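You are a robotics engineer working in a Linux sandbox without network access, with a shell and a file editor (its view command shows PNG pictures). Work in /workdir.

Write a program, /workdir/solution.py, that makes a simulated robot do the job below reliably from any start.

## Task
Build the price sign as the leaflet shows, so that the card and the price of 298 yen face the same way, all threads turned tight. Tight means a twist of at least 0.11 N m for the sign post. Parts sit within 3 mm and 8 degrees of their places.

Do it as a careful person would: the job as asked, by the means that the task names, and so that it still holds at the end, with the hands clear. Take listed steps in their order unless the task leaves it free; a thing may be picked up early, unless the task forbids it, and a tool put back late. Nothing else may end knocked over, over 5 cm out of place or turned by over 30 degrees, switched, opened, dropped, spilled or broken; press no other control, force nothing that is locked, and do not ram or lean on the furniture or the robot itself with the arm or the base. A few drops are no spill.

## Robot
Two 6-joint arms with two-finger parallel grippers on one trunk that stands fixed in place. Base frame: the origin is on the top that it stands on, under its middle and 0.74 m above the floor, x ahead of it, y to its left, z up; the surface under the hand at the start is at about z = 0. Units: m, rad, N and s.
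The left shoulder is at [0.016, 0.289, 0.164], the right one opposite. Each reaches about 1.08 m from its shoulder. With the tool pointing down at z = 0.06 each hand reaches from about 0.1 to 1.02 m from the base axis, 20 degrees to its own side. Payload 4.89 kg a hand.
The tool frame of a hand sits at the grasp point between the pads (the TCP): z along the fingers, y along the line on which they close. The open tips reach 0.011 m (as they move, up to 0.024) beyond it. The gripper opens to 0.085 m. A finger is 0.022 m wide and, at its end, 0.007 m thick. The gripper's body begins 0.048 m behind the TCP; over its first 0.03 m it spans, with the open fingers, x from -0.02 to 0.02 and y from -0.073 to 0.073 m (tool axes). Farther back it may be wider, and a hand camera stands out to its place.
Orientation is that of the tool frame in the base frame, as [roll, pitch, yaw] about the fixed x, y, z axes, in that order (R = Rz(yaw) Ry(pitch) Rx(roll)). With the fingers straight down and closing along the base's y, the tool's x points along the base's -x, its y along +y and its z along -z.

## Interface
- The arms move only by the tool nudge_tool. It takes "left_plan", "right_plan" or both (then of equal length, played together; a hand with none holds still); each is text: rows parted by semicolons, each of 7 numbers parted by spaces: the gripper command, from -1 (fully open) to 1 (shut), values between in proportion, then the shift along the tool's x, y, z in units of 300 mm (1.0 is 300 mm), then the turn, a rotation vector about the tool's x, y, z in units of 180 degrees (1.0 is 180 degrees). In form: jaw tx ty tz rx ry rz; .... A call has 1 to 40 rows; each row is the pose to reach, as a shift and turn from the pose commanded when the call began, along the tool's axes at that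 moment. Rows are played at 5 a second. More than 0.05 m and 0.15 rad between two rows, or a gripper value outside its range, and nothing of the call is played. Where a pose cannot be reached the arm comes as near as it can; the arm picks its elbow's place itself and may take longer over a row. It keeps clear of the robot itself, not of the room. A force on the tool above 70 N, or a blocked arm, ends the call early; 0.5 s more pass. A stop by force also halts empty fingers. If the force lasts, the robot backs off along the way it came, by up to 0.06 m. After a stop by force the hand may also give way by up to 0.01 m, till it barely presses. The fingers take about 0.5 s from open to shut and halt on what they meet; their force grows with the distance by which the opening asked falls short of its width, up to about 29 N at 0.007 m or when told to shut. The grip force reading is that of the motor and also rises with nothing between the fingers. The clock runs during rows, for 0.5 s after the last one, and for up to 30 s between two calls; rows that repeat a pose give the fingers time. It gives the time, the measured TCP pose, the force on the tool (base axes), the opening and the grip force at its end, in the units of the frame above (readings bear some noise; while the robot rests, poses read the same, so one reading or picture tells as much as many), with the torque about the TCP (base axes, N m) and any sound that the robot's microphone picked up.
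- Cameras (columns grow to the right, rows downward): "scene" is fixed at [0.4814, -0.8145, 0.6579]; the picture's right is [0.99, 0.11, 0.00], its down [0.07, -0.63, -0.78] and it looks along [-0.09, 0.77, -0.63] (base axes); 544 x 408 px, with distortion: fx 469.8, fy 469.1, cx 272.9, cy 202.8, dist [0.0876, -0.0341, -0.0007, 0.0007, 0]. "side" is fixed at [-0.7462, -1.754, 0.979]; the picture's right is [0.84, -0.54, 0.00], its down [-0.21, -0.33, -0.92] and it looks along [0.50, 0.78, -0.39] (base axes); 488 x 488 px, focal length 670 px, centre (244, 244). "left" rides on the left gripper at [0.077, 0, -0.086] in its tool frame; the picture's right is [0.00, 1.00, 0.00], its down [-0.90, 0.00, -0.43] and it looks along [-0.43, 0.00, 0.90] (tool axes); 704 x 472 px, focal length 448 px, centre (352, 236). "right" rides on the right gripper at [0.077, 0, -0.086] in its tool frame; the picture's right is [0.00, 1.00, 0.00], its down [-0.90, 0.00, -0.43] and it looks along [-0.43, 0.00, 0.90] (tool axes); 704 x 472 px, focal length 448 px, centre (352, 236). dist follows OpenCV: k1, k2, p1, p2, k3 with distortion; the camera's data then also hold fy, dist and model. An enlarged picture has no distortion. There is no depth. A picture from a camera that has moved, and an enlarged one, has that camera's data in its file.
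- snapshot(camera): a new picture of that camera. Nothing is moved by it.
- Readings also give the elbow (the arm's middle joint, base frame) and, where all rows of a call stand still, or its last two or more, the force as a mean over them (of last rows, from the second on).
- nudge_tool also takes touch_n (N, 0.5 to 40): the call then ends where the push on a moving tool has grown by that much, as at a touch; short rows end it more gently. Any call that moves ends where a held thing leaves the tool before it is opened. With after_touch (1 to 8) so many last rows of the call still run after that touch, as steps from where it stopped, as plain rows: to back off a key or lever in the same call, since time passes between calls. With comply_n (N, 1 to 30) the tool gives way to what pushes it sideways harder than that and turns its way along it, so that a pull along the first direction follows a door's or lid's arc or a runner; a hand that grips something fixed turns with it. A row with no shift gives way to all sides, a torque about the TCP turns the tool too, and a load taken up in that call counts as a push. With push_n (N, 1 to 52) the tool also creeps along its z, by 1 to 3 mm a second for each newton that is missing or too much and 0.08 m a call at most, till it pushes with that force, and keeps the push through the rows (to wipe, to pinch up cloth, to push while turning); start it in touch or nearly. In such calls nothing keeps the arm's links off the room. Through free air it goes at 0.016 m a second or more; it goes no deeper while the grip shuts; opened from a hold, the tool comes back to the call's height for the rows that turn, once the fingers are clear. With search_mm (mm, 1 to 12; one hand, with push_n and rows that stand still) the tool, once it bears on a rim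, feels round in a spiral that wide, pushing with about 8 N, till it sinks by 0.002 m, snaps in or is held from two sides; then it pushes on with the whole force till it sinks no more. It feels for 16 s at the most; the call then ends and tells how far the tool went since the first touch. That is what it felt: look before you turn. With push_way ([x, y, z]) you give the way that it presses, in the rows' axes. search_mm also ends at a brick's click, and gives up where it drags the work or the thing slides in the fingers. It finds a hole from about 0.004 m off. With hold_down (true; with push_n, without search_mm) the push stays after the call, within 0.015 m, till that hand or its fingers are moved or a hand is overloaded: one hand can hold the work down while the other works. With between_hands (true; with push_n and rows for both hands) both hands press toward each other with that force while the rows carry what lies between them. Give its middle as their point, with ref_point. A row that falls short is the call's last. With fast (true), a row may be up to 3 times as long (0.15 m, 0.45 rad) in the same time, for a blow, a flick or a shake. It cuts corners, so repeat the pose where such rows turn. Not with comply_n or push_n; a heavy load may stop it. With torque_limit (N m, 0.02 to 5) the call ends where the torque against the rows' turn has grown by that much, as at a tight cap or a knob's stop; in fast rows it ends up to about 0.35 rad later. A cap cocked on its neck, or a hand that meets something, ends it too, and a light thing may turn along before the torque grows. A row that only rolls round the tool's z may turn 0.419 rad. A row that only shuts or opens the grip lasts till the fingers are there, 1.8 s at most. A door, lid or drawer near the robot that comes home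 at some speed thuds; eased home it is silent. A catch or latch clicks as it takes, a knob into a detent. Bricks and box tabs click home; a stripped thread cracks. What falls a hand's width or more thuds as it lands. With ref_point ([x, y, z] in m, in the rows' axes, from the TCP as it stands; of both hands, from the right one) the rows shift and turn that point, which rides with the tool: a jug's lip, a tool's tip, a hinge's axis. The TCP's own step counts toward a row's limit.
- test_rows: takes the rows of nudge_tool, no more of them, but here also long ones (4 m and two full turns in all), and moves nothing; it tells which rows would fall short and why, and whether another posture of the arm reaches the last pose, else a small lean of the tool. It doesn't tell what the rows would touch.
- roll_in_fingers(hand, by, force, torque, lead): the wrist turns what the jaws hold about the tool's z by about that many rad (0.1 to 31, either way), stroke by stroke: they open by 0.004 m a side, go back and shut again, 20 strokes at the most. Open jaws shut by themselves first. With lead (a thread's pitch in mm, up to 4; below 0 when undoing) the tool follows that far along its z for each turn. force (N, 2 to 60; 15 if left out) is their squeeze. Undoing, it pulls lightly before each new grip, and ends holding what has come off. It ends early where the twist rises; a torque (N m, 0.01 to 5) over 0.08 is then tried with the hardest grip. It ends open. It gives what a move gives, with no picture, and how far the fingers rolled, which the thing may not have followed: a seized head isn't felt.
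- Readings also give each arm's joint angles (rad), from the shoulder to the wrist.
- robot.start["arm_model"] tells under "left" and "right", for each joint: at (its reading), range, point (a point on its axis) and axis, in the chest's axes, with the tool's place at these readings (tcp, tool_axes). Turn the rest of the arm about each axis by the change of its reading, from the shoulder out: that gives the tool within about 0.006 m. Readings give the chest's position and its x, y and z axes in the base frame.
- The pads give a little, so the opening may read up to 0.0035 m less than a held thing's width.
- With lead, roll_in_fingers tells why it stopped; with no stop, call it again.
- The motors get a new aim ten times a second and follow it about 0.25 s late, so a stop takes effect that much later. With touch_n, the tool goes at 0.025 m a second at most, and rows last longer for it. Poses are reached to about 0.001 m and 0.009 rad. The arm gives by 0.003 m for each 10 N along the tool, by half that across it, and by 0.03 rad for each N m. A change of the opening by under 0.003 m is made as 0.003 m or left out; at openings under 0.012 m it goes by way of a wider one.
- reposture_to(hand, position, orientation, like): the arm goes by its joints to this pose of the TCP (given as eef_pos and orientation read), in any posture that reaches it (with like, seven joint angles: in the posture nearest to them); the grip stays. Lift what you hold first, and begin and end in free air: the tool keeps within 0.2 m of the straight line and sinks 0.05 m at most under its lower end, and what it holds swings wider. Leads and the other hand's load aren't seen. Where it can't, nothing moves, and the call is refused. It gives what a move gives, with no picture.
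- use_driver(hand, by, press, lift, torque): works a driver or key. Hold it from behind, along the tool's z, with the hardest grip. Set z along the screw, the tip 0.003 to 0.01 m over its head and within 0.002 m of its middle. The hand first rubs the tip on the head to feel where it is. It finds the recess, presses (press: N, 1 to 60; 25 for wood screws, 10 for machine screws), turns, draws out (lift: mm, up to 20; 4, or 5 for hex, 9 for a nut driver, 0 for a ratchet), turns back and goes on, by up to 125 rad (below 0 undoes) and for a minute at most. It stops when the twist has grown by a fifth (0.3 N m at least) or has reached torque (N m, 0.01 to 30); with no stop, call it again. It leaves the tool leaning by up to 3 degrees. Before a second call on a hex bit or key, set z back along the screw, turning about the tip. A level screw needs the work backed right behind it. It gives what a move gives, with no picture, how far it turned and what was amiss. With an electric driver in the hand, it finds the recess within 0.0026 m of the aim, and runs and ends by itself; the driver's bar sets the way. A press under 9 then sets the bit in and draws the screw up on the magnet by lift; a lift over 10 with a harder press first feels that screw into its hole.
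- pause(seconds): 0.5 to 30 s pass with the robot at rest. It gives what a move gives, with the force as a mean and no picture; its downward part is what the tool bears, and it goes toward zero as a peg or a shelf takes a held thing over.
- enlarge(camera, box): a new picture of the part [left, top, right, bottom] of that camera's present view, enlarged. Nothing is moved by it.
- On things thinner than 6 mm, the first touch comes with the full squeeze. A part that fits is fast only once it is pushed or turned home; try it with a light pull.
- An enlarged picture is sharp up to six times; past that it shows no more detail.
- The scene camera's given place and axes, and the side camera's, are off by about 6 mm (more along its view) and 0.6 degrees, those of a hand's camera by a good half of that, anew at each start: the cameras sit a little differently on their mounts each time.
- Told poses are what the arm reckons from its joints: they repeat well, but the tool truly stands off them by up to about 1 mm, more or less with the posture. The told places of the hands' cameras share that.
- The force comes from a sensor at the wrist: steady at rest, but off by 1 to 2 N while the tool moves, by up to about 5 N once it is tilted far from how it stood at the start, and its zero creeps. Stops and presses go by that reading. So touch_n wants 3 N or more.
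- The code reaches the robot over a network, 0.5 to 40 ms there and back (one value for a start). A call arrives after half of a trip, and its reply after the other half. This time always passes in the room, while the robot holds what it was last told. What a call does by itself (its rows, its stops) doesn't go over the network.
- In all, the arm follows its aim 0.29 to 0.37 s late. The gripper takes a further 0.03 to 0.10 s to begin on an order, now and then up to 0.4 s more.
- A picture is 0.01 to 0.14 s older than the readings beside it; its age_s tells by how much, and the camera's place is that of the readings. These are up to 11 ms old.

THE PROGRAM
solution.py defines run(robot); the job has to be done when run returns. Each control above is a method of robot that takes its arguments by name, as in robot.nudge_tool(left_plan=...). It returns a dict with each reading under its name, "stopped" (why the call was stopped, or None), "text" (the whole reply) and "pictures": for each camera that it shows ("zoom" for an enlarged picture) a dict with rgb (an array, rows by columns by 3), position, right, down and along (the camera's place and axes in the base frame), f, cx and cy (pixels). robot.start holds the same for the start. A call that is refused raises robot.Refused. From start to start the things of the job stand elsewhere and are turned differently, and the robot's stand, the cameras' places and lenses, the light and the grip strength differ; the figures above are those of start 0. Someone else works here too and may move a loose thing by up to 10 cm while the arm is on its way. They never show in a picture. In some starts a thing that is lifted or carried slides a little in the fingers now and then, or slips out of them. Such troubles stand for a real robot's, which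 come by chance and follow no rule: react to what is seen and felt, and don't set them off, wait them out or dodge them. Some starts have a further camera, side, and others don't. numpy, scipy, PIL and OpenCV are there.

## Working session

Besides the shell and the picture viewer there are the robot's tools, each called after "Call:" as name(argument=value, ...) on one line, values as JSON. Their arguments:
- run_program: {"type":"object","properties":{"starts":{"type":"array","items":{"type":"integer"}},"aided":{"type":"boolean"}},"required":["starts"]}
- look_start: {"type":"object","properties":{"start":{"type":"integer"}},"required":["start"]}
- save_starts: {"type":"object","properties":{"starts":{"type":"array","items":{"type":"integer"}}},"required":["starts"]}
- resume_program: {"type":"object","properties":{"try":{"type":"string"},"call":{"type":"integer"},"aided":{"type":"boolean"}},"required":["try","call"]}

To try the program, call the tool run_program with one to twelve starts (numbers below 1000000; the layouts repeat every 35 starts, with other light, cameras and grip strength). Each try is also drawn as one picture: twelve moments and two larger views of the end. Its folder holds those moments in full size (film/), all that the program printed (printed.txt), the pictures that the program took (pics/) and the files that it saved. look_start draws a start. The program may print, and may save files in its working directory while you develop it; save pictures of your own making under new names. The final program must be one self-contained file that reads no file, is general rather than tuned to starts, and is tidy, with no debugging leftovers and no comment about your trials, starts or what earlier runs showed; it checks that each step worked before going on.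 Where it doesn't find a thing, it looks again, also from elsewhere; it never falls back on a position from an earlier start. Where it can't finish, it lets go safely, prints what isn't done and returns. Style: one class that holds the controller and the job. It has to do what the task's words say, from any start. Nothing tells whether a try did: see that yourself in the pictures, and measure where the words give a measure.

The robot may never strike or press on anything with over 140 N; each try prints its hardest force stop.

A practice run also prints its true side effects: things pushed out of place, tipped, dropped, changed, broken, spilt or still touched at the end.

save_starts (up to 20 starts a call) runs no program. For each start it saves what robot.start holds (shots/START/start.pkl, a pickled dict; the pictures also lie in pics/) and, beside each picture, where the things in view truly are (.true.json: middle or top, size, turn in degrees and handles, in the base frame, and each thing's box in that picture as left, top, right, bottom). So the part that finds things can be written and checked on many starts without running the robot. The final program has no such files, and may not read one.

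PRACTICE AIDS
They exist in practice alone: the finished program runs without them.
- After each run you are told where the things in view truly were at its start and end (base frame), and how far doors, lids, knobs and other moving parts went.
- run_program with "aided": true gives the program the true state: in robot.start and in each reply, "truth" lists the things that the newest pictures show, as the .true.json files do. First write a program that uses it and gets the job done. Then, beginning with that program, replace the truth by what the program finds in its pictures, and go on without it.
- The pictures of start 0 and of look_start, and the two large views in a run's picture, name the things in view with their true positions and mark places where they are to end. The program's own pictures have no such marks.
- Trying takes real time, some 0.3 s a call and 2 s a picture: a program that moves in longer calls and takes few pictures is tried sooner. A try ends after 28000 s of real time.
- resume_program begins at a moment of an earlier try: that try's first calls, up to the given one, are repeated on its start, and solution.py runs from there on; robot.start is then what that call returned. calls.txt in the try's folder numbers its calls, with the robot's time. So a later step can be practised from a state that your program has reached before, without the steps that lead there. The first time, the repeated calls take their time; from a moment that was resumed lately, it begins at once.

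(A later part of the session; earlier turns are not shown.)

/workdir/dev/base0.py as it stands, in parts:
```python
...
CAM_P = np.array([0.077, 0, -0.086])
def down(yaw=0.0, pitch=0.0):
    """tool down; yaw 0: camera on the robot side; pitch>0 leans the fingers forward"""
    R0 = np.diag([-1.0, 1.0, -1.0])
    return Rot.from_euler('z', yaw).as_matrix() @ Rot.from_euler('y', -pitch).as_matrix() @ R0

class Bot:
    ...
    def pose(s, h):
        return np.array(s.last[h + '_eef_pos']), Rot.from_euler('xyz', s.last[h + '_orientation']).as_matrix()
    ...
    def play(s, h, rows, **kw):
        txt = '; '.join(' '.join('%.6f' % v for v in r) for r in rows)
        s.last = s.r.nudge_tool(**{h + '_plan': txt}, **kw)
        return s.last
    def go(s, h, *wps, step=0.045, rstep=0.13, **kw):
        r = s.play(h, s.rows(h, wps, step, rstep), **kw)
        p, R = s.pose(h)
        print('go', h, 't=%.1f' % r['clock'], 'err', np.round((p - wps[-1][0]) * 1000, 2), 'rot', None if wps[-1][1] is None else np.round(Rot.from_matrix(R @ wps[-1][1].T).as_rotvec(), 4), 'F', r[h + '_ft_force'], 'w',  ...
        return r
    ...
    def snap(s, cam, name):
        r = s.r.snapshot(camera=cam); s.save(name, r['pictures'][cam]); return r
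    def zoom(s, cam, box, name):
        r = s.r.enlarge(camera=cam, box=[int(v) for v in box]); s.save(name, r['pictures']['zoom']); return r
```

View /workdir/dev/m1.png

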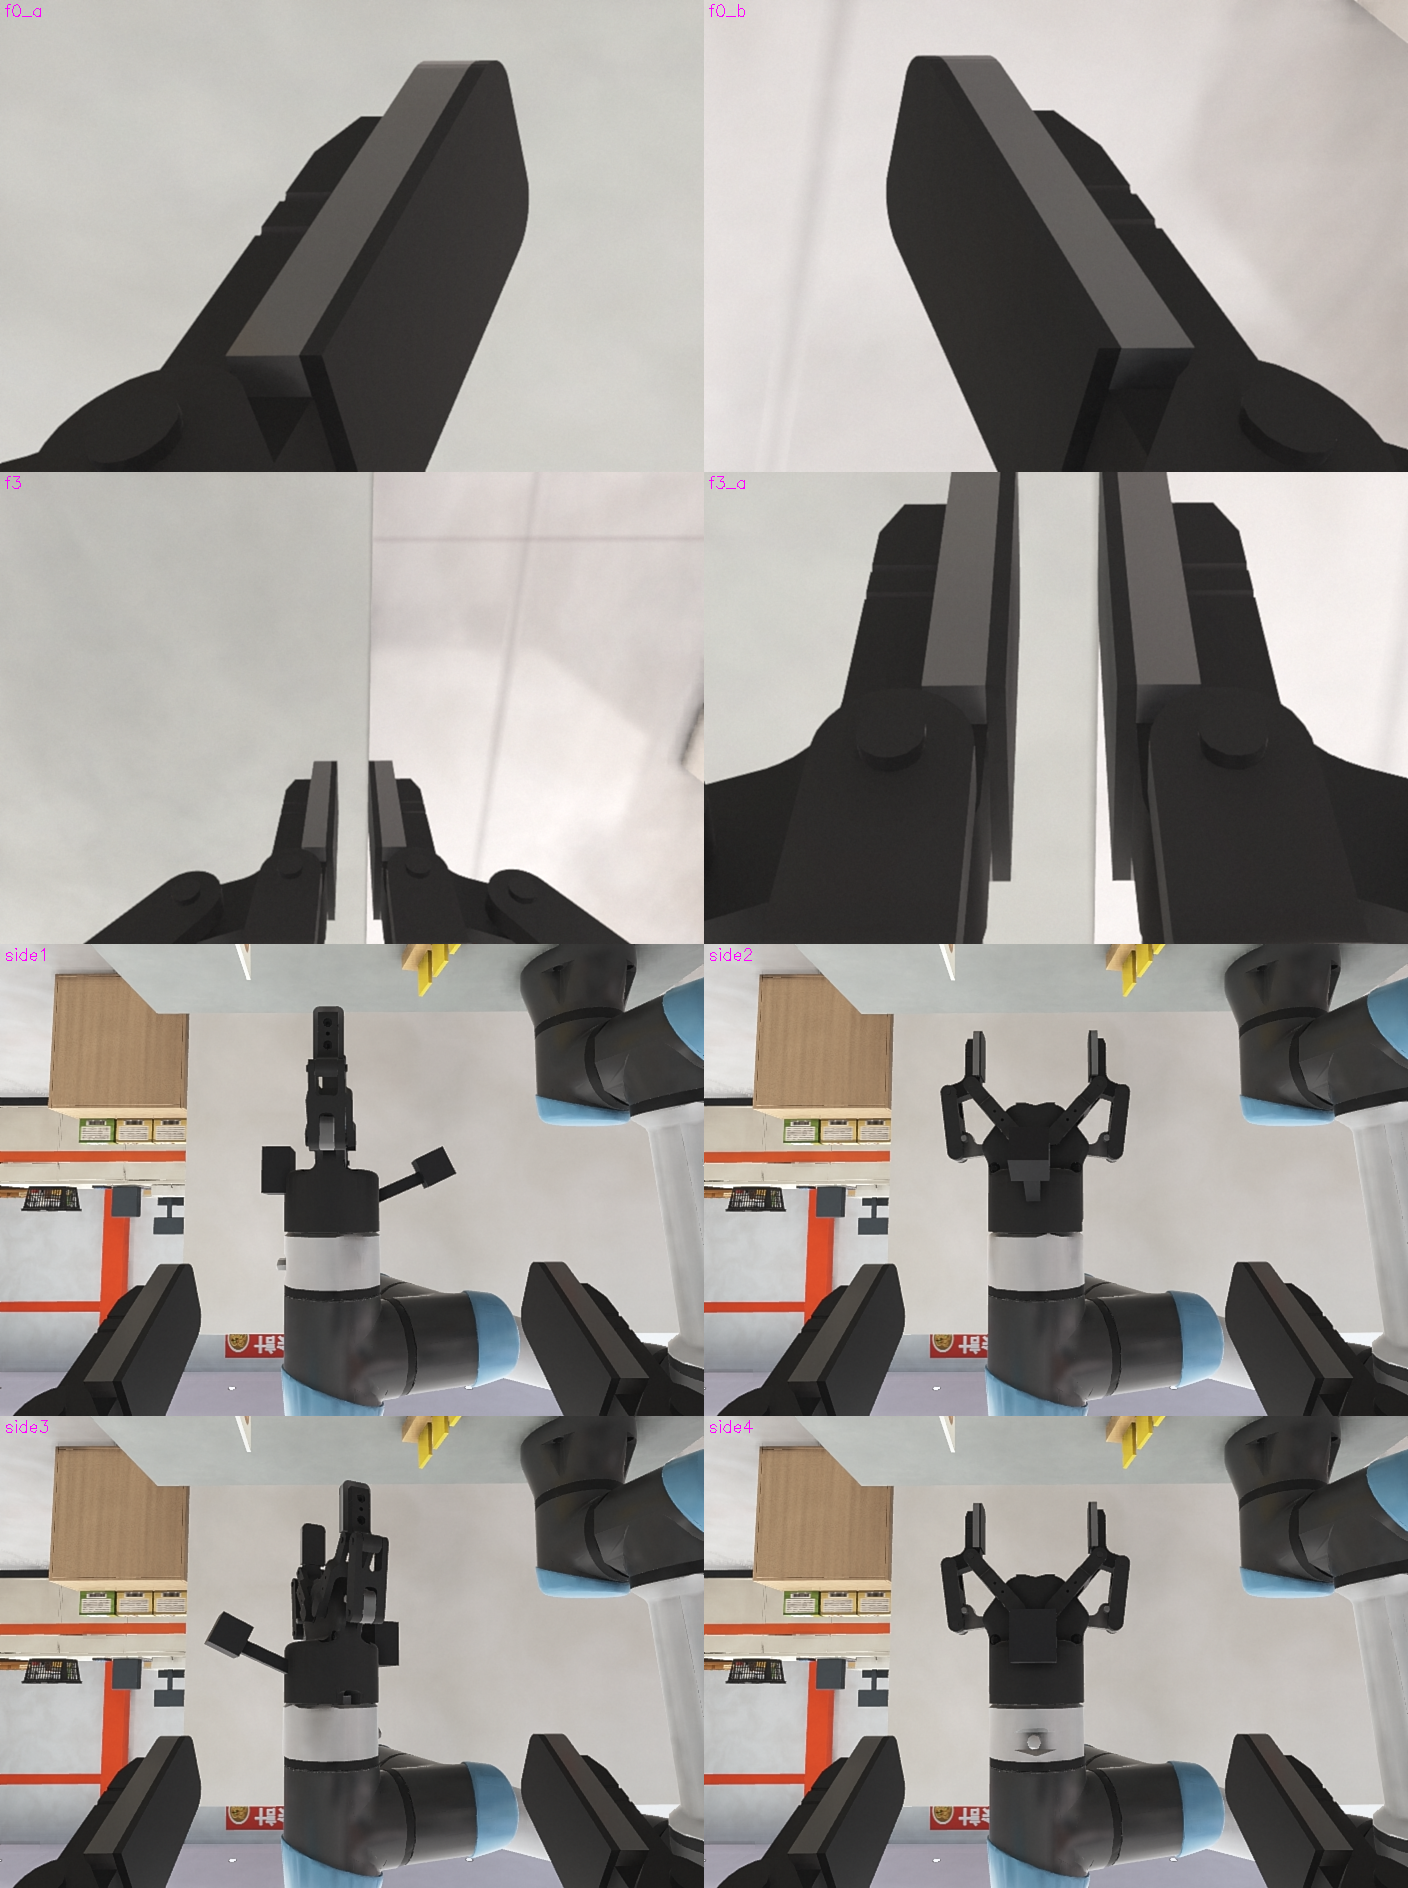

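```bash
cd /workdir; cat > dev/kin.py <<'EOF'
import numpy as np, pickle
from scipy.spatial.transform import Rotation as Rot
def fk(model, q):
    R=np.eye(3); t=np.zeros(3); pts=[]
    for i in range(7):
        a=np.array(model['axis'][i]); p=np.array(model['point'][i])
        pts.append(R@p+t)
        if not a.any(): continue
        Q=Rot.from_rotvec(a/np.linalg.norm(a)*(q[i]-model['at'][i])).as_matrix()
        t=R@(p-Q@p)+t; R=R@Q
    return np.array(pts), R@np.array(model['tcp'])+t, R@np.array(model['tool_axes']).T
if __name__=='__main__':
    np.set_printoptions(precision=4,suppress=True)
    for s in (0,4,7):
        st=pickle.load(open(f'/workdir/shots/{s}/start.pkl','rb'))
        for h in ('left','right'):
            m=st['arm_model'][h]
            P,t,R=fk(m,[0,0,0,np.pi/2,np.pi/2,np.pi/2,0])
            print(s,h,st['chest position'],st[h+'_joint angles']); print(P.round(4).tolist(),t,R.round(3).tolist())
EOF
python3 dev/kin.py
cat dev/base0.py > solution.py; cat >> solution.py <<'EOF'

def view(target, dist, yaw, pitch, roll=0):
    Q = down(np.radians(yaw), np.radians(pitch)) @ Rot.from_euler('x', np.radians(roll)).as_matrix()
    along = Q @ np.array([-0.4298, 0, 0.9029])
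    cam = np.array(target) - along * dist
    return cam - Q @ CAM_P, Q

def run(robot):
    b = Bot(robot)
    def keep(name):
        pickle.dump({k: v for k, v in b.last.items() if k != 'pictures'}, open(name + '_r.pkl', 'wb'))
    L = [t for t in robot.start['truth'] if 'leaflet' in t['name']][0]
    T = np.array(L['centre']) + [-0.02, 0.03, 0]
    park = {'left': np.array([0.45, 0.62, 0.38]), 'right': np.array([0.42, -0.62, 0.38])}
    for h in park:
        p, R = b.pose(h)
        b.go(h, (np.array([p[0], p[1], 0.38]), R), (park[h], down()))
    for h in park:
        b.go(h, (np.array([0.33, park[h][1] * 0.1, 0.38]), down()))
        views = [(0.33, 0, 20, 0), (0.42, 0, 20, 0), (0.33, 0, 0, 0), (0.35, 40, 10, 0), (0.35, 80, -10, 15), (0.35, 110, -25, 15), (0.4, 60, -15, 0), (0.35, 0, -15, 0), (0.36, 0, 10, 22), (0.36, 0, 10, -22),
                 (0.35, -40, 10, 0), (0.35, -80, -10, -15), (0.35, -110, -25, -15), (0.4, -60, -15, 0), (0.30, 0, 28, 0)]
        for i, v in enumerate(views):
            q, Q = view(T, *v)
            if q[2] < 0.30: q[2] = 0.30
            b.go(h, (q, Q)); n = f'{h}{i:02d}'; keep(n); b.snap(h, n)
        b.go(h, (np.array([0.33, park[h][1] * 0.1, 0.38]), down()), (park[h], down()))
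        for k, j in enumerate((-1, 0.0, -1)):
            b.jaw[h] = j
            b.play(h, [[j, 0, 0, 0, 0, 0, 0]] * 3); n = f'f{h}{k}'; keep(n); b.snap(h, n)
        b.zoom(h, [0, 295, 264, 472], n + '_a'); b.zoom(h, [440, 295, 704, 472], n + '_b')
    h = 'left'; rng = np.random.default_rng(0); log = []
    for i in range(40):
        d = rng.normal(size=3) * rng.choice([0.2, 0.6, 2, 8]) / 1000; w = rng.normal(size=3) * rng.choice([0, 0.001, 0.005])
        r = b.play(h, [[-1, *(d / 0.3), *(w / np.pi)]] * (1 + i % 3)); log.append((d, w, 1 + i % 3, r[h + '_eef_pos'], r[h + '_orientation'], r[h + '_joint angles']))
    pickle.dump(log, open('ctrl.pkl', 'wb'))
EOF
```

```text
0 left [0.0, 0.0001, 0.1639] [0.323, 0.176, 0.0, 1.564, 1.738, 1.571, 0.323]
[[0.06, 0.42, 0.0], [0.06, 0.282, 0.0], [0.06, 0.282, 0.0], [0.06, 0.413, 0.425], [0.452, 0.413, 0.4251], [0.452, 0.286, 0.4251], [0.552, 0.286, 0.3251]] [0.552 0.286 0.183] [[-1.0, -0.0, 0.0], [-0.0, 1.0, -0.0], [-0.0, -0.0, -1.0]]
0 right [0.0, 0.0001, 0.1639] [-0.073, 0.237, 0.0, 1.424, 1.663, 1.571, -0.075]
[[0.06, -0.42, 0.0], [0.06, -0.282, 0.0], [0.06, -0.282, 0.0], [0.06, -0.413, 0.425], [0.452, -0.413, 0.425], [0.452, -0.286, 0.425], [0.552, -0.286, 0.325]] [ 0.552 -0.286  0.183] [[-1.0, 0.0, -0.0], [0.0, 1.0, 0.0], [0.0, 0.0, -1.0]]
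4 left [0.0001, -0.0001, 0.164] [-1.578, -0.278, 0.0, 2.068, 1.791, 1.571, -1.576]
[[0.06, 0.42, 0.0], [0.06, 0.282, 0.0], [0.06, 0.282, 0.0], [0.06, 0.413, 0.425], [0.452, 0.413, 0.425], [0.452, 0.286, 0.425], [0.552, 0.286, 0.325]] [0.552 0.286 0.183] [[-1.0, -0.0, -0.0], [-0.0, 1.0, -0.0], [0.0, -0.0, -1.0]]
4 right [0.0001, -0.0001, 0.164] [0.613, 0.257, 0.0, 1.379, 1.637, 1.573, 0.614]
[[0.06, -0.42, 0.0], [0.06, -0.2821, 0.0], [0.06, -0.2821, 0.0], [0.06, -0.4129, 0.425], [0.452, -0.413, 0.4251], [0.452, -0.286, 0.4251], [0.552, -0.286, 0.3251]] [ 0.552 -0.286  0.183] [[-1.0, 0.0, -0.0], [0.0, 1.0, -0.0], [0.0, -0.0, -1.0]]
7 left [-0.0, 0.0001, 0.164] [-0.284, 0.089, 0.0, 1.614, 1.705, 1.571, -0.283]
[[0.06, 0.42, 0.0], [0.06, 0.282, 0.0], [0.06, 0.282, 0.0], [0.06, 0.413, 0.425], [0.452, 0.413, 0.425], [0.452, 0.286, 0.425], [0.552, 0.286, 0.3251]] [0.552  0.286  0.1831] [[-1.0, 0.0, -0.0], [0.0, 1.0, 0.0], [0.0, 0.0, -1.0]]
7 right [-0.0, 0.0001, 0.164] [0.311, 0.178, 0.0, 1.639, 1.815, 1.571, 0.311]
[[0.06, -0.42, 0.0], [0.06, -0.282, 0.0], [0.06, -0.282, 0.0], [0.06, -0.413, 0.4251], [0.452, -0.413, 0.425], [0.452, -0.286, 0.425], [0.552, -0.286, 0.325]] [ 0.5521 -0.286   0.183 ] [[-1.0, -0.0, -0.0], [0.0, 1.0, -0.0], [0.0, -0.0, -1.0]]
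```

Call:
run_program(starts=[0,1,2], aided=true)

```text
start 0: the program ran to its end; ended at 134 s after 122 calls; force stops 0; side effects: none; picture: runs/006_start0/film.png
truly, at the start (base frame, m): spacer tube middle [0.399, -0.116, 0.026], turned -67.0 degrees; red end cap middle [0.259, -0.307, 0.013], turned 79.0 degrees; spacer tube middle [0.276, -0.398, 0.026], turned -49.0 degrees; red end cap middle [0.441, -0.404, 0.013], turned 87.0 degrees; black price rail middle [0.102, 0.205, 0.011], turned -38.0 degrees; red card rail middle [0.159, -0.022, 0.011], turned -102.0 degrees; yen tile middle [0.288, 0.361, 0.034], turned -102.0 degrees; eight tile middle [0.267, 0.263, 0.034], turned -102.0 degrees; two tile middle [0.257, 0.214, 0.034], turned -102.0 degrees; nine tile middle [0.246, 0.165, 0.034], turned -102.0 degrees; croquette card middle [0.494, 0.186, 0.051], turned -94.0 degrees; orange offer flag middle [0.199, -0.269, 0.033], turned -168.0 degrees; sign post middle [0.376, -0.266, 0.088], turned 77.0 degrees; sign post middle [0.357, -0.343, 0.088], turned 77.0 degrees; price sign leaflet middle [0.603, -0.205, 0.133], turned -94.0 degrees; card rack middle [0.495, 0.186, 0.01], turned -94.0 degrees
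truly, at the end (base frame, m): spacer tube middle [0.399, -0.116, 0.026], turned -67.0 degrees; red end cap middle [0.259, -0.307, 0.013], turned 79.0 degrees; spacer tube middle [0.276, -0.398, 0.026], turned -49.0 degrees; red end cap middle [0.441, -0.404, 0.013], turned 87.0 degrees; black price rail middle [0.102, 0.205, 0.011], turned -38.0 degrees; yen tile middle [0.288, 0.361, 0.034], turned -102.0 degrees; eight tile middle [0.267, 0.263, 0.034], turned -102.0 degrees; two tile middle [0.257, 0.214, 0.034], turned -102.0 degrees; nine tile middle [0.246, 0.165, 0.034], turned -102.0 degrees; croquette card middle [0.494, 0.186, 0.051], turned -94.0 degrees; orange offer flag middle [0.199, -0.269, 0.033], turned -168.0 degrees; sign post middle [0.376, -0.266, 0.088], turned 77.0 degrees; sign post middle [0.357, -0.343, 0.088], turned 77.0 degrees; tasting cup middle [0.376, -0.83, 0.025], turned 90.0 degrees; tasting cup middle [0.294, -0.83, 0.025], turned 90.0 degrees
 [-0.4, 0.0, 0.6] w 0.0852 stop None q [0.323, -0.267, 0.0, 2.016, 2.079, 1.676, 0.307] []
go right t=55.3 err [ 0.06 -0.1  -0.33] rot [-0.0053 -0.0039 -0.0015] F [-0.1, 0.0, 0.0] w 0.0852 stop None q [0.394, -0.407, 0.0, 1.943, 1.861, 1.709, 0.374] []
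go right t=56.9 err [ 0.63  0.3  -0.76] rot [ 0.0056  0.005  -0.0016] F [-0.2, 0.2, 0.6] w 0.0852 stop None q [0.227, 0.026, 0.0, 1.55, 1.573, 1.566, 0.229] []
go right t=58.8 err [-0.71 -0.34  0.63] rot [-0.0033 -0.0047  0.0025] F [-0.2, 0.5, -0.1] w 0.0852 stop None q [0.03, -0.199, 0.0, 1.792, 1.737, 1.466, -0.663] []
go right t=60.9 err [0.19 0.48 0.45] rot [ 0.0004  0.0051 -0.0046] F [-0.7, -0.3, 0.3] w 0.0852 stop None q [0.316, -0.049, 0.0, 1.639, 1.742, 1.841, -1.121] []
go right t=62.7 err [-0.01 -0.14 -0.69] rot [-0.0035 -0.0069  0.0002] F [-0.7, -0.2, 0.7] w 0.0852 stop None q [0.445, -0.047, 0.0, 1.714, 1.916, 2.023, -1.59] []
go right t=65.0 err [0.63 0.03 0.05] rot [0.0012 0.0044 0.0002] F [-0.4, 0.2, 0.3] w 0.0852 stop None q [0.257, 0.295, 0.0, 1.004, 1.108, 1.754, -0.775] []
go right t=67.5 err [-0.2   0.1  -0.28] rot [ 0.0015  0.0032 -0.001 ] F [0.3, 0.5, 1.0] w 0.0852 stop None q [0.187, 0.304, 0.0, 1.105, 1.148, 1.522, 0.18] []
go right t=69.2 err [ 0.23 -1.05  0.23] rot [-0.0016 -0.0085 -0.0019] F [-0.4, -0.2, 0.6] w 0.0852 stop None q [0.616, 0.127, 0.0, 1.491, 1.531, 1.988, 0.674] []
go right t=71.4 err [ 0.83  0.35 -0.37] rot [0.0016 0.0005 0.0019] F [0.3, -0.1, 0.1] w 0.0852 stop None q [-0.19, -0.335, 0.0, 1.948, 1.707, 1.161, -0.208] []
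go right t=73.5 err [-0.71  0.44 -0.87] rot [-0.0032  0.0047  0.0046] F [-0.5, 0.1, 0.1] w 0.0852 stop None q [0.45, 0.056, 0.0, 1.543, 1.665, 1.73, 1.14] []
go right t=75.6 err [-0.21 -0.18  0.05] rot [0.0048 0.0041 0.0002] F [0.1, 0.3, 0.2] w 0.0852 stop None q [0.192, -0.117, 0.0, 1.733, 1.881, 1.401, 1.635] []
go right t=77.4 err [ 0.49 -0.46  0.51] rot [-0.0009 -0.0014 -0.0065] F [0.3, -0.3, -0.2] w 0.0852 stop None q [0.093, -0.241, 0.0, 1.918, 2.115, 1.311, 2.133] []
go right t=79.7 err [-0.87  0.37 -0.35] rot [ 0.0018 -0.0007  0.0052] F [0.1, 0.1, -0.1] w 0.0852 stop None q [0.134, 0.201, 0.0, 1.148, 1.246, 1.328, 1.164] []
go right t=82.4 err [ 0.15 -0.2   0.3 ] rot [ 0.0005 -0.0053  0.0007] F [0.1, -0.4, 0.3] w 0.0852 stop None q [0.354, -0.295, 0.0, 2.131, 2.302, 1.737, 0.316] []
go right t=86.8 err [-0.9  0.2  1.5] rot [-0.0036  0.002  -0.0006] F [-0.3, 0.4, 0.3] w 0.0852 stop None q [-0.838, -0.239, 0.0, 1.691, 1.454, 1.574, -0.838] []

start 1: the program ran to its end; ended at 134 s after 122 calls; force stops 0; side effects: none; picture: runs/006_start1/film.png
truly, at the start (base frame, m): spacer tube middle [0.141, -0.2, 0.026], turned -151.0 degrees; red end cap middle [0.122, 0.128, 0.013], turned 9.0 degrees; spacer tube middle [0.187, 0.076, 0.026], turned -74.0 degrees; red end cap middle [0.381, -0.367, 0.013], turned -15.0 degrees; black price rail middle [0.015, 0.214, 0.011], turned 72.0 degrees; red card rail middle [0.207, -0.197, 0.011], turned -89.0 degrees; eight tile middle [0.249, 0.43, 0.034], turned -102.0 degrees; two tile middle [0.238, 0.381, 0.034], turned -102.0 degrees; nine tile middle [0.228, 0.332, 0.034], turned -102.0 degrees; croquette card middle [0.502, 0.392, 0.051], turned -92.0 degrees; orange offer flag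 middle [0.349, -0.306, 0.033], turned 156.0 degrees; sign post middle [0.34, -0.088, 0.088], turned 83.0 degrees; sign post middle [0.33, -0.167, 0.088], turned 83.0 degrees; price sign leaflet middle [0.531, -0.1, 0.133], turned -88.0 degrees; card rack middle [0.503, 0.392, 0.01], turned -92.0 degrees; peg block middle [0.335, -0.127, 0.012], turned -97.0 degrees
truly, at the end (base frame, m): spacer tube middle [0.141, -0.2, 0.026], turned -151.0 degrees; red end cap middle [0.122, 0.128, 0.013], turned 9.0 degrees; spacer tube middle [0.187, 0.076, 0.026], turned -74.0 degrees; red end cap middle [0.381, -0.367, 0.013], turned -15.0 degrees; black price rail middle [0.015, 0.214, 0.011], turned 72.0 degrees; red card rail middle [0.207, -0.197, 0.011], turned -89.0 degrees; yen tile middle [0.27, 0.527, 0.034], turned -102.0 degrees; eight tile middle [0.249, 0.43, 0.034], turned -102.0 degrees; two tile middle [0.238, 0.381, 0.034], turned -102.0 degrees; nine tile middle [0.228, 0.332, 0.034], turned -102.0 degrees; croquette card middle [0.502, 0.392, 0.051], turned -92.0 degrees; orange offer flag middle [0.349, -0.306, 0.033], turned 156.0 degrees; sign post middle [0.34, -0.088, 0.088], turned 83.0 degrees; sign post middle [0.33, -0.167, 0.088], turned 83.0 degrees; tasting cup middle [0.376, -0.68, 0.025], turned 90.0 degrees; tasting cup middle [0.294, -0.68, 0.025], turned 90.0 degrees
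1.1, -0.3] w 0.0851 stop None q [0.654, -0.194, 0.0, 1.946, 2.033, 1.78, 0.63] []
go right t=54.4 err [ 0.36  0.4  -0.53] rot [-0.0062 -0.0069 -0.0039] F [-0.1, 0.6, -1.4] w 0.0851 stop None q [0.773, -0.29, 0.0, 1.854, 1.819, 1.822, 0.744] []
go right t=55.9 err [-0.27  1.   -0.66] rot [0.0036 0.007  0.0016] F [-0.5, -0.1, 0.0] w 0.0851 stop None q [0.475, 0.031, 0.0, 1.545, 1.571, 1.564, 0.473] []
go right t=57.8 err [ 0.09 -0.44  0.23] rot [ 0.0023 -0.0052  0.0032] F [0.7, 0.7, -1.1] w 0.0851 stop None q [0.318, -0.23, 0.0, 1.826, 1.761, 1.506, -0.379] []
go right t=60.0 err [-0.21  0.48 -0.05] rot [-0.0045  0.006  -0.0026] F [-0.1, -0.2, -0.3] w 0.0851 stop None q [0.581, -0.012, 0.0, 1.585, 1.642, 1.876, -0.846] []
go right t=61.7 err [-0.11 -0.44 -0.09] rot [ 0.0018 -0.004   0.0018] F [0.2, 0.3, -0.5] w 0.0851 stop None q [0.707, 0.019, 0.0, 1.613, 1.751, 2.065, -1.302] []
go right t=64.0 err [0.23 0.23 0.35] rot [-0.0028 -0.0024  0.0013] F [-0.8, -1.3, 0.0] w 0.0851 stop None q [0.466, 0.288, 0.0, 1.005, 1.073, 1.717, -0.565] []
go right t=66.6 err [-0.3   0.1   0.02] rot [-0.0015  0.0052  0.002 ] F [-0.6, -0.8, 0.9] w 0.0851 stop None q [0.387, 0.272, 0.0, 1.148, 1.171, 1.473, 0.374] []
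go right t=68.3 err [ 1.13  0.35 -0.67] rot [ 0.0053 -0.0015  0.0003] F [-0.8, -1.4, 0.3] w 0.0851 stop None q [0.836, 0.243, 0.0, 1.33, 1.393, 1.95, 0.904] []
go right t=70.3 err [-1.07  0.25  0.83] rot [ 0.0006  0.0035 -0.0015] F [1.2, 2.1, -1.5] w 0.0851 stop None q [0.119, -0.424, 0.0, 2.028, 1.822, 1.211, 0.127] []
go right t=72.4 err [-0.11 -0.56 -0.97] rot [-0.003  -0.006  -0.0052] F [-0.4, -0.5, -0.2] w 0.0851 stop None q [0.693, 0.119, 0.0, 1.466, 1.618, 1.749, 1.395] []
go right t=74.5 err [0.19 0.62 0.85] rot [-0.0006  0.0001  0.0017] F [0.9, 1.3, -1.9] w 0.0851 stop None q [0.476, -0.103, 0.0, 1.728, 1.927, 1.487, 1.908] []
go right t=76.3 err [ 0.69 -0.26  0.21] rot [-0.0018  0.0018  0.0028] F [1.0, 1.7, -2.5] w 0.0851 stop None q [0.408, -0.236, 0.0, 1.925, 2.18, 1.45, 2.414] []
go right t=78.6 err [-0.57 -0.23 -1.25] rot [ 0.0031  0.0011 -0.0005] F [0.0, 0.3, -0.2] w 0.0851 stop None q [0.346, 0.155, 0.0, 1.218, 1.325, 1.311, 1.388] []
go right t=81.4 err [ 0.55 -0.3   1.5 ] rot [-0.0004 -0.0033  0.0004] F [0.0, 1.2, -0.6] w 0.0851 stop None q [0.705, -0.209, 0.0, 2.046, 2.224, 1.881, 0.644] []
go right t=85.5 err [-0.7  0.5  0.2] rot [0.0066 0.     0.0016] F [0.1, -0.4, -0.2] w 0.0851 stop None q [-0.841, -0.237, 0.0, 1.691, 1.449, 1.567, -0.845] []

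start 2: the program ran to its end; ended at 123 s after 122 calls; force stops 0; side effects: none; picture: runs/006_start2/film.png
truly, at the start (base frame, m): spacer tube middle [0.254, 0.071, 0.026], turned -137.0 degrees; red end cap middle [0.149, -0.272, 0.013], turned 55.0 degrees; spacer tube middle [0.254, -0.061, 0.026], turned -138.0 degrees; red end cap middle [0.478, -0.349, 0.013], turned 105.0 degrees; black price rail middle [0.157, 0.187, 0.011], turned 86.0 degrees; red card rail middle [0.139, -0.096, 0.011], turned -120.0 degrees; yen tile middle [0.319, 0.503, 0.034], turned -84.0 degrees; eight tile middle [0.329, 0.404, 0.034], turned -84.0 degrees; two tile middle [0.333, 0.354, 0.034], turned -84.0 degrees; nine tile middle [0.338, 0.304, 0.034], turned -84.0 degrees; croquette card middle [0.468, 0.393, 0.051], turned -53.0 degrees; orange offer flag middle [0.278, -0.109, 0.033], turned -180.0 degrees; sign post middle [0.471, -0.046, 0.088], turned 86.0 degrees; sign post middle [0.465, -0.126, 0.088], turned 86.0 degrees; price sign leaflet middle [0.639, -0.072, 0.133], turned -84.0 degrees; card rack middle [0.469, 0.394, 0.01], turned -53.0 degrees
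truly, at the end (base frame, m): spacer tube middle [0.254, 0.071, 0.026], turned -137.0 degrees; red end cap middle [0.149, -0.272, 0.013], turned 55.0 degrees; spacer tube middle [0.254, -0.061, 0.026], turned -138.0 degrees; red end cap middle [0.478, -0.349, 0.013], turned 105.0 degrees; black price rail middle [0.157, 0.187, 0.011], turned 86.0 degrees; red card rail middle [0.139, -0.096, 0.011], turned -120.0 degrees; yen tile middle [0.319, 0.503, 0.034], turned -84.0 degrees; eight tile middle [0.329, 0.404, 0.034], turned -84.0 degrees; two tile middle [0.333, 0.354, 0.034], turned -84.0 degrees; nine tile middle [0.338, 0.304, 0.034], turned -84.0 degrees; croquette card middle [0.468, 0.393, 0.051], turned -53.0 degrees; orange offer flag middle [0.278, -0.109, 0.033], turned -180.0 degrees; sign post middle [0.471, -0.046, 0.088], turned 86.0 degrees; sign post middle [0.465, -0.126, 0.088], turned 86.0 degrees; tasting cup middle [0.426, -0.68, 0.025], turned 90.0 degrees; tasting cup middle [0.344, -0.68, 0.025], turned 90.0 degrees
41 -0.0011] F [1.0, -0.2, 0.8] w 0.0851 stop None q [0.567, 0.031, 0.0, 1.744, 2.072, 1.754, 0.541] []
go right t=51.5 err [-0.44  0.3   0.37] rot [-0.0034 -0.0069  0.0004] F [1.4, -0.4, 0.1] w 0.0851 stop None q [0.651, -0.089, 0.0, 1.7, 1.895, 1.785, 0.618] []
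go right t=52.9 err [-0.17 -0.7  -1.26] rot [0.0056 0.004  0.0016] F [-0.3, 0.5, 0.4] w 0.0851 stop None q [0.433, 0.274, 0.0, 1.265, 1.538, 1.564, 0.431] []
go right t=54.7 err [0.09 0.56 0.33] rot [-0.0015 -0.0006 -0.0008] F [-0.1, 0.3, 0.7] w 0.0851 stop None q [0.305, 0.033, 0.0, 1.587, 1.784, 1.506, -0.386] []
go right t=56.7 err [ 0.29 -0.02  0.15] rot [-0.0018 -0.0015 -0.0004] F [0.8, -0.2, 0.6] w 0.0851 stop None q [0.52, 0.22, 0.0, 1.335, 1.649, 1.873, -0.913] []
go right t=58.3 err [-0.51  0.06  0.11] rot [-0.0029  0.003  -0.0031] F [1.5, -0.5, 0.6] w 0.0851 stop None q [0.627, 0.241, 0.0, 1.365, 1.758, 2.054, -1.388] []
go right t=60.5 err [-0.37  0.03 -0.15] rot [ 0.0051 -0.0047  0.0008] F [-0.2, -0.3, 0.0] w 0.0851 stop None q [0.431, 0.618, 0.0, 0.511, 0.922, 1.719, -0.602] []
go right t=62.9 err [ 0.2  -0.4   0.62] rot [-0.0015  0.0002  0.001 ] F [-0.1, 0.5, 0.2] w 0.0851 stop None q [0.367, 0.581, 0.0, 0.695, 1.03, 1.478, 0.356] []
go right t=64.5 err [ 0.23  0.05 -0.07] rot [-0.0006 -0.0005  0.0015] F [0.6, 0.1, 0.4] w 0.0851 stop None q [0.747, 0.456, 0.0, 1.045, 1.353, 1.965, 0.81] []
go right t=66.3 err [-0.27 -0.15  0.53] rot [ 0.0016 -0.0035 -0.0043] F [0.4, 0.8, -0.2] w 0.0851 stop None q [0.152, -0.134, 0.0, 1.833, 1.936, 1.216, 0.164] []
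go right t=68.3 err [-0.41  0.94 -1.07] rot [-0.0081  0.0036 -0.002 ] F [0.3, -0.4, 0.7] w 0.0851 stop None q [0.62, 0.353, 0.0, 1.173, 1.562, 1.744, 1.316] []
go right t=70.3 err [ 0.69 -0.88 -0.45] rot [0.0099 0.004  0.0041] F [0.0, 0.5, 0.6] w 0.0851 stop None q [0.426, 0.138, 0.0, 1.485, 1.922, 1.461, 1.859] []
go right t=71.9 err [-0.21 -0.06  0.21] rot [-0.0012 -0.0023  0.0021] F [0.1, 0.0, 0.0] w 0.0851 stop None q [0.375, 0.016, 0.0, 1.703, 2.21, 1.438, 2.384] []
go right t=74.1 err [-0.57  0.57  0.15] rot [-0.004  -0.0027 -0.0035] F [0.7, 0.8, -0.8] w 0.0851 stop None q [0.333, 0.45, 0.0, 0.822, 1.222, 1.318, 1.379] []
go right t=76.7 err [-0.45 -0.7   0.4 ] rot [-0.0004 -0.0003 -0.0008] F [1.2, -0.4, 0.8] w 0.0851 stop None q [0.602, 0.012, 0.0, 1.857, 2.281, 1.84, 0.546] []
go right t=80.7 err [ 3.8  0.  -1.1] rot [0.0056 0.     0.0066] F [0.0, 0.7, -0.4] w 0.0851 stop None q [-0.834, -0.229, 0.0, 1.688, 1.457, 1.567, -0.841] []
```

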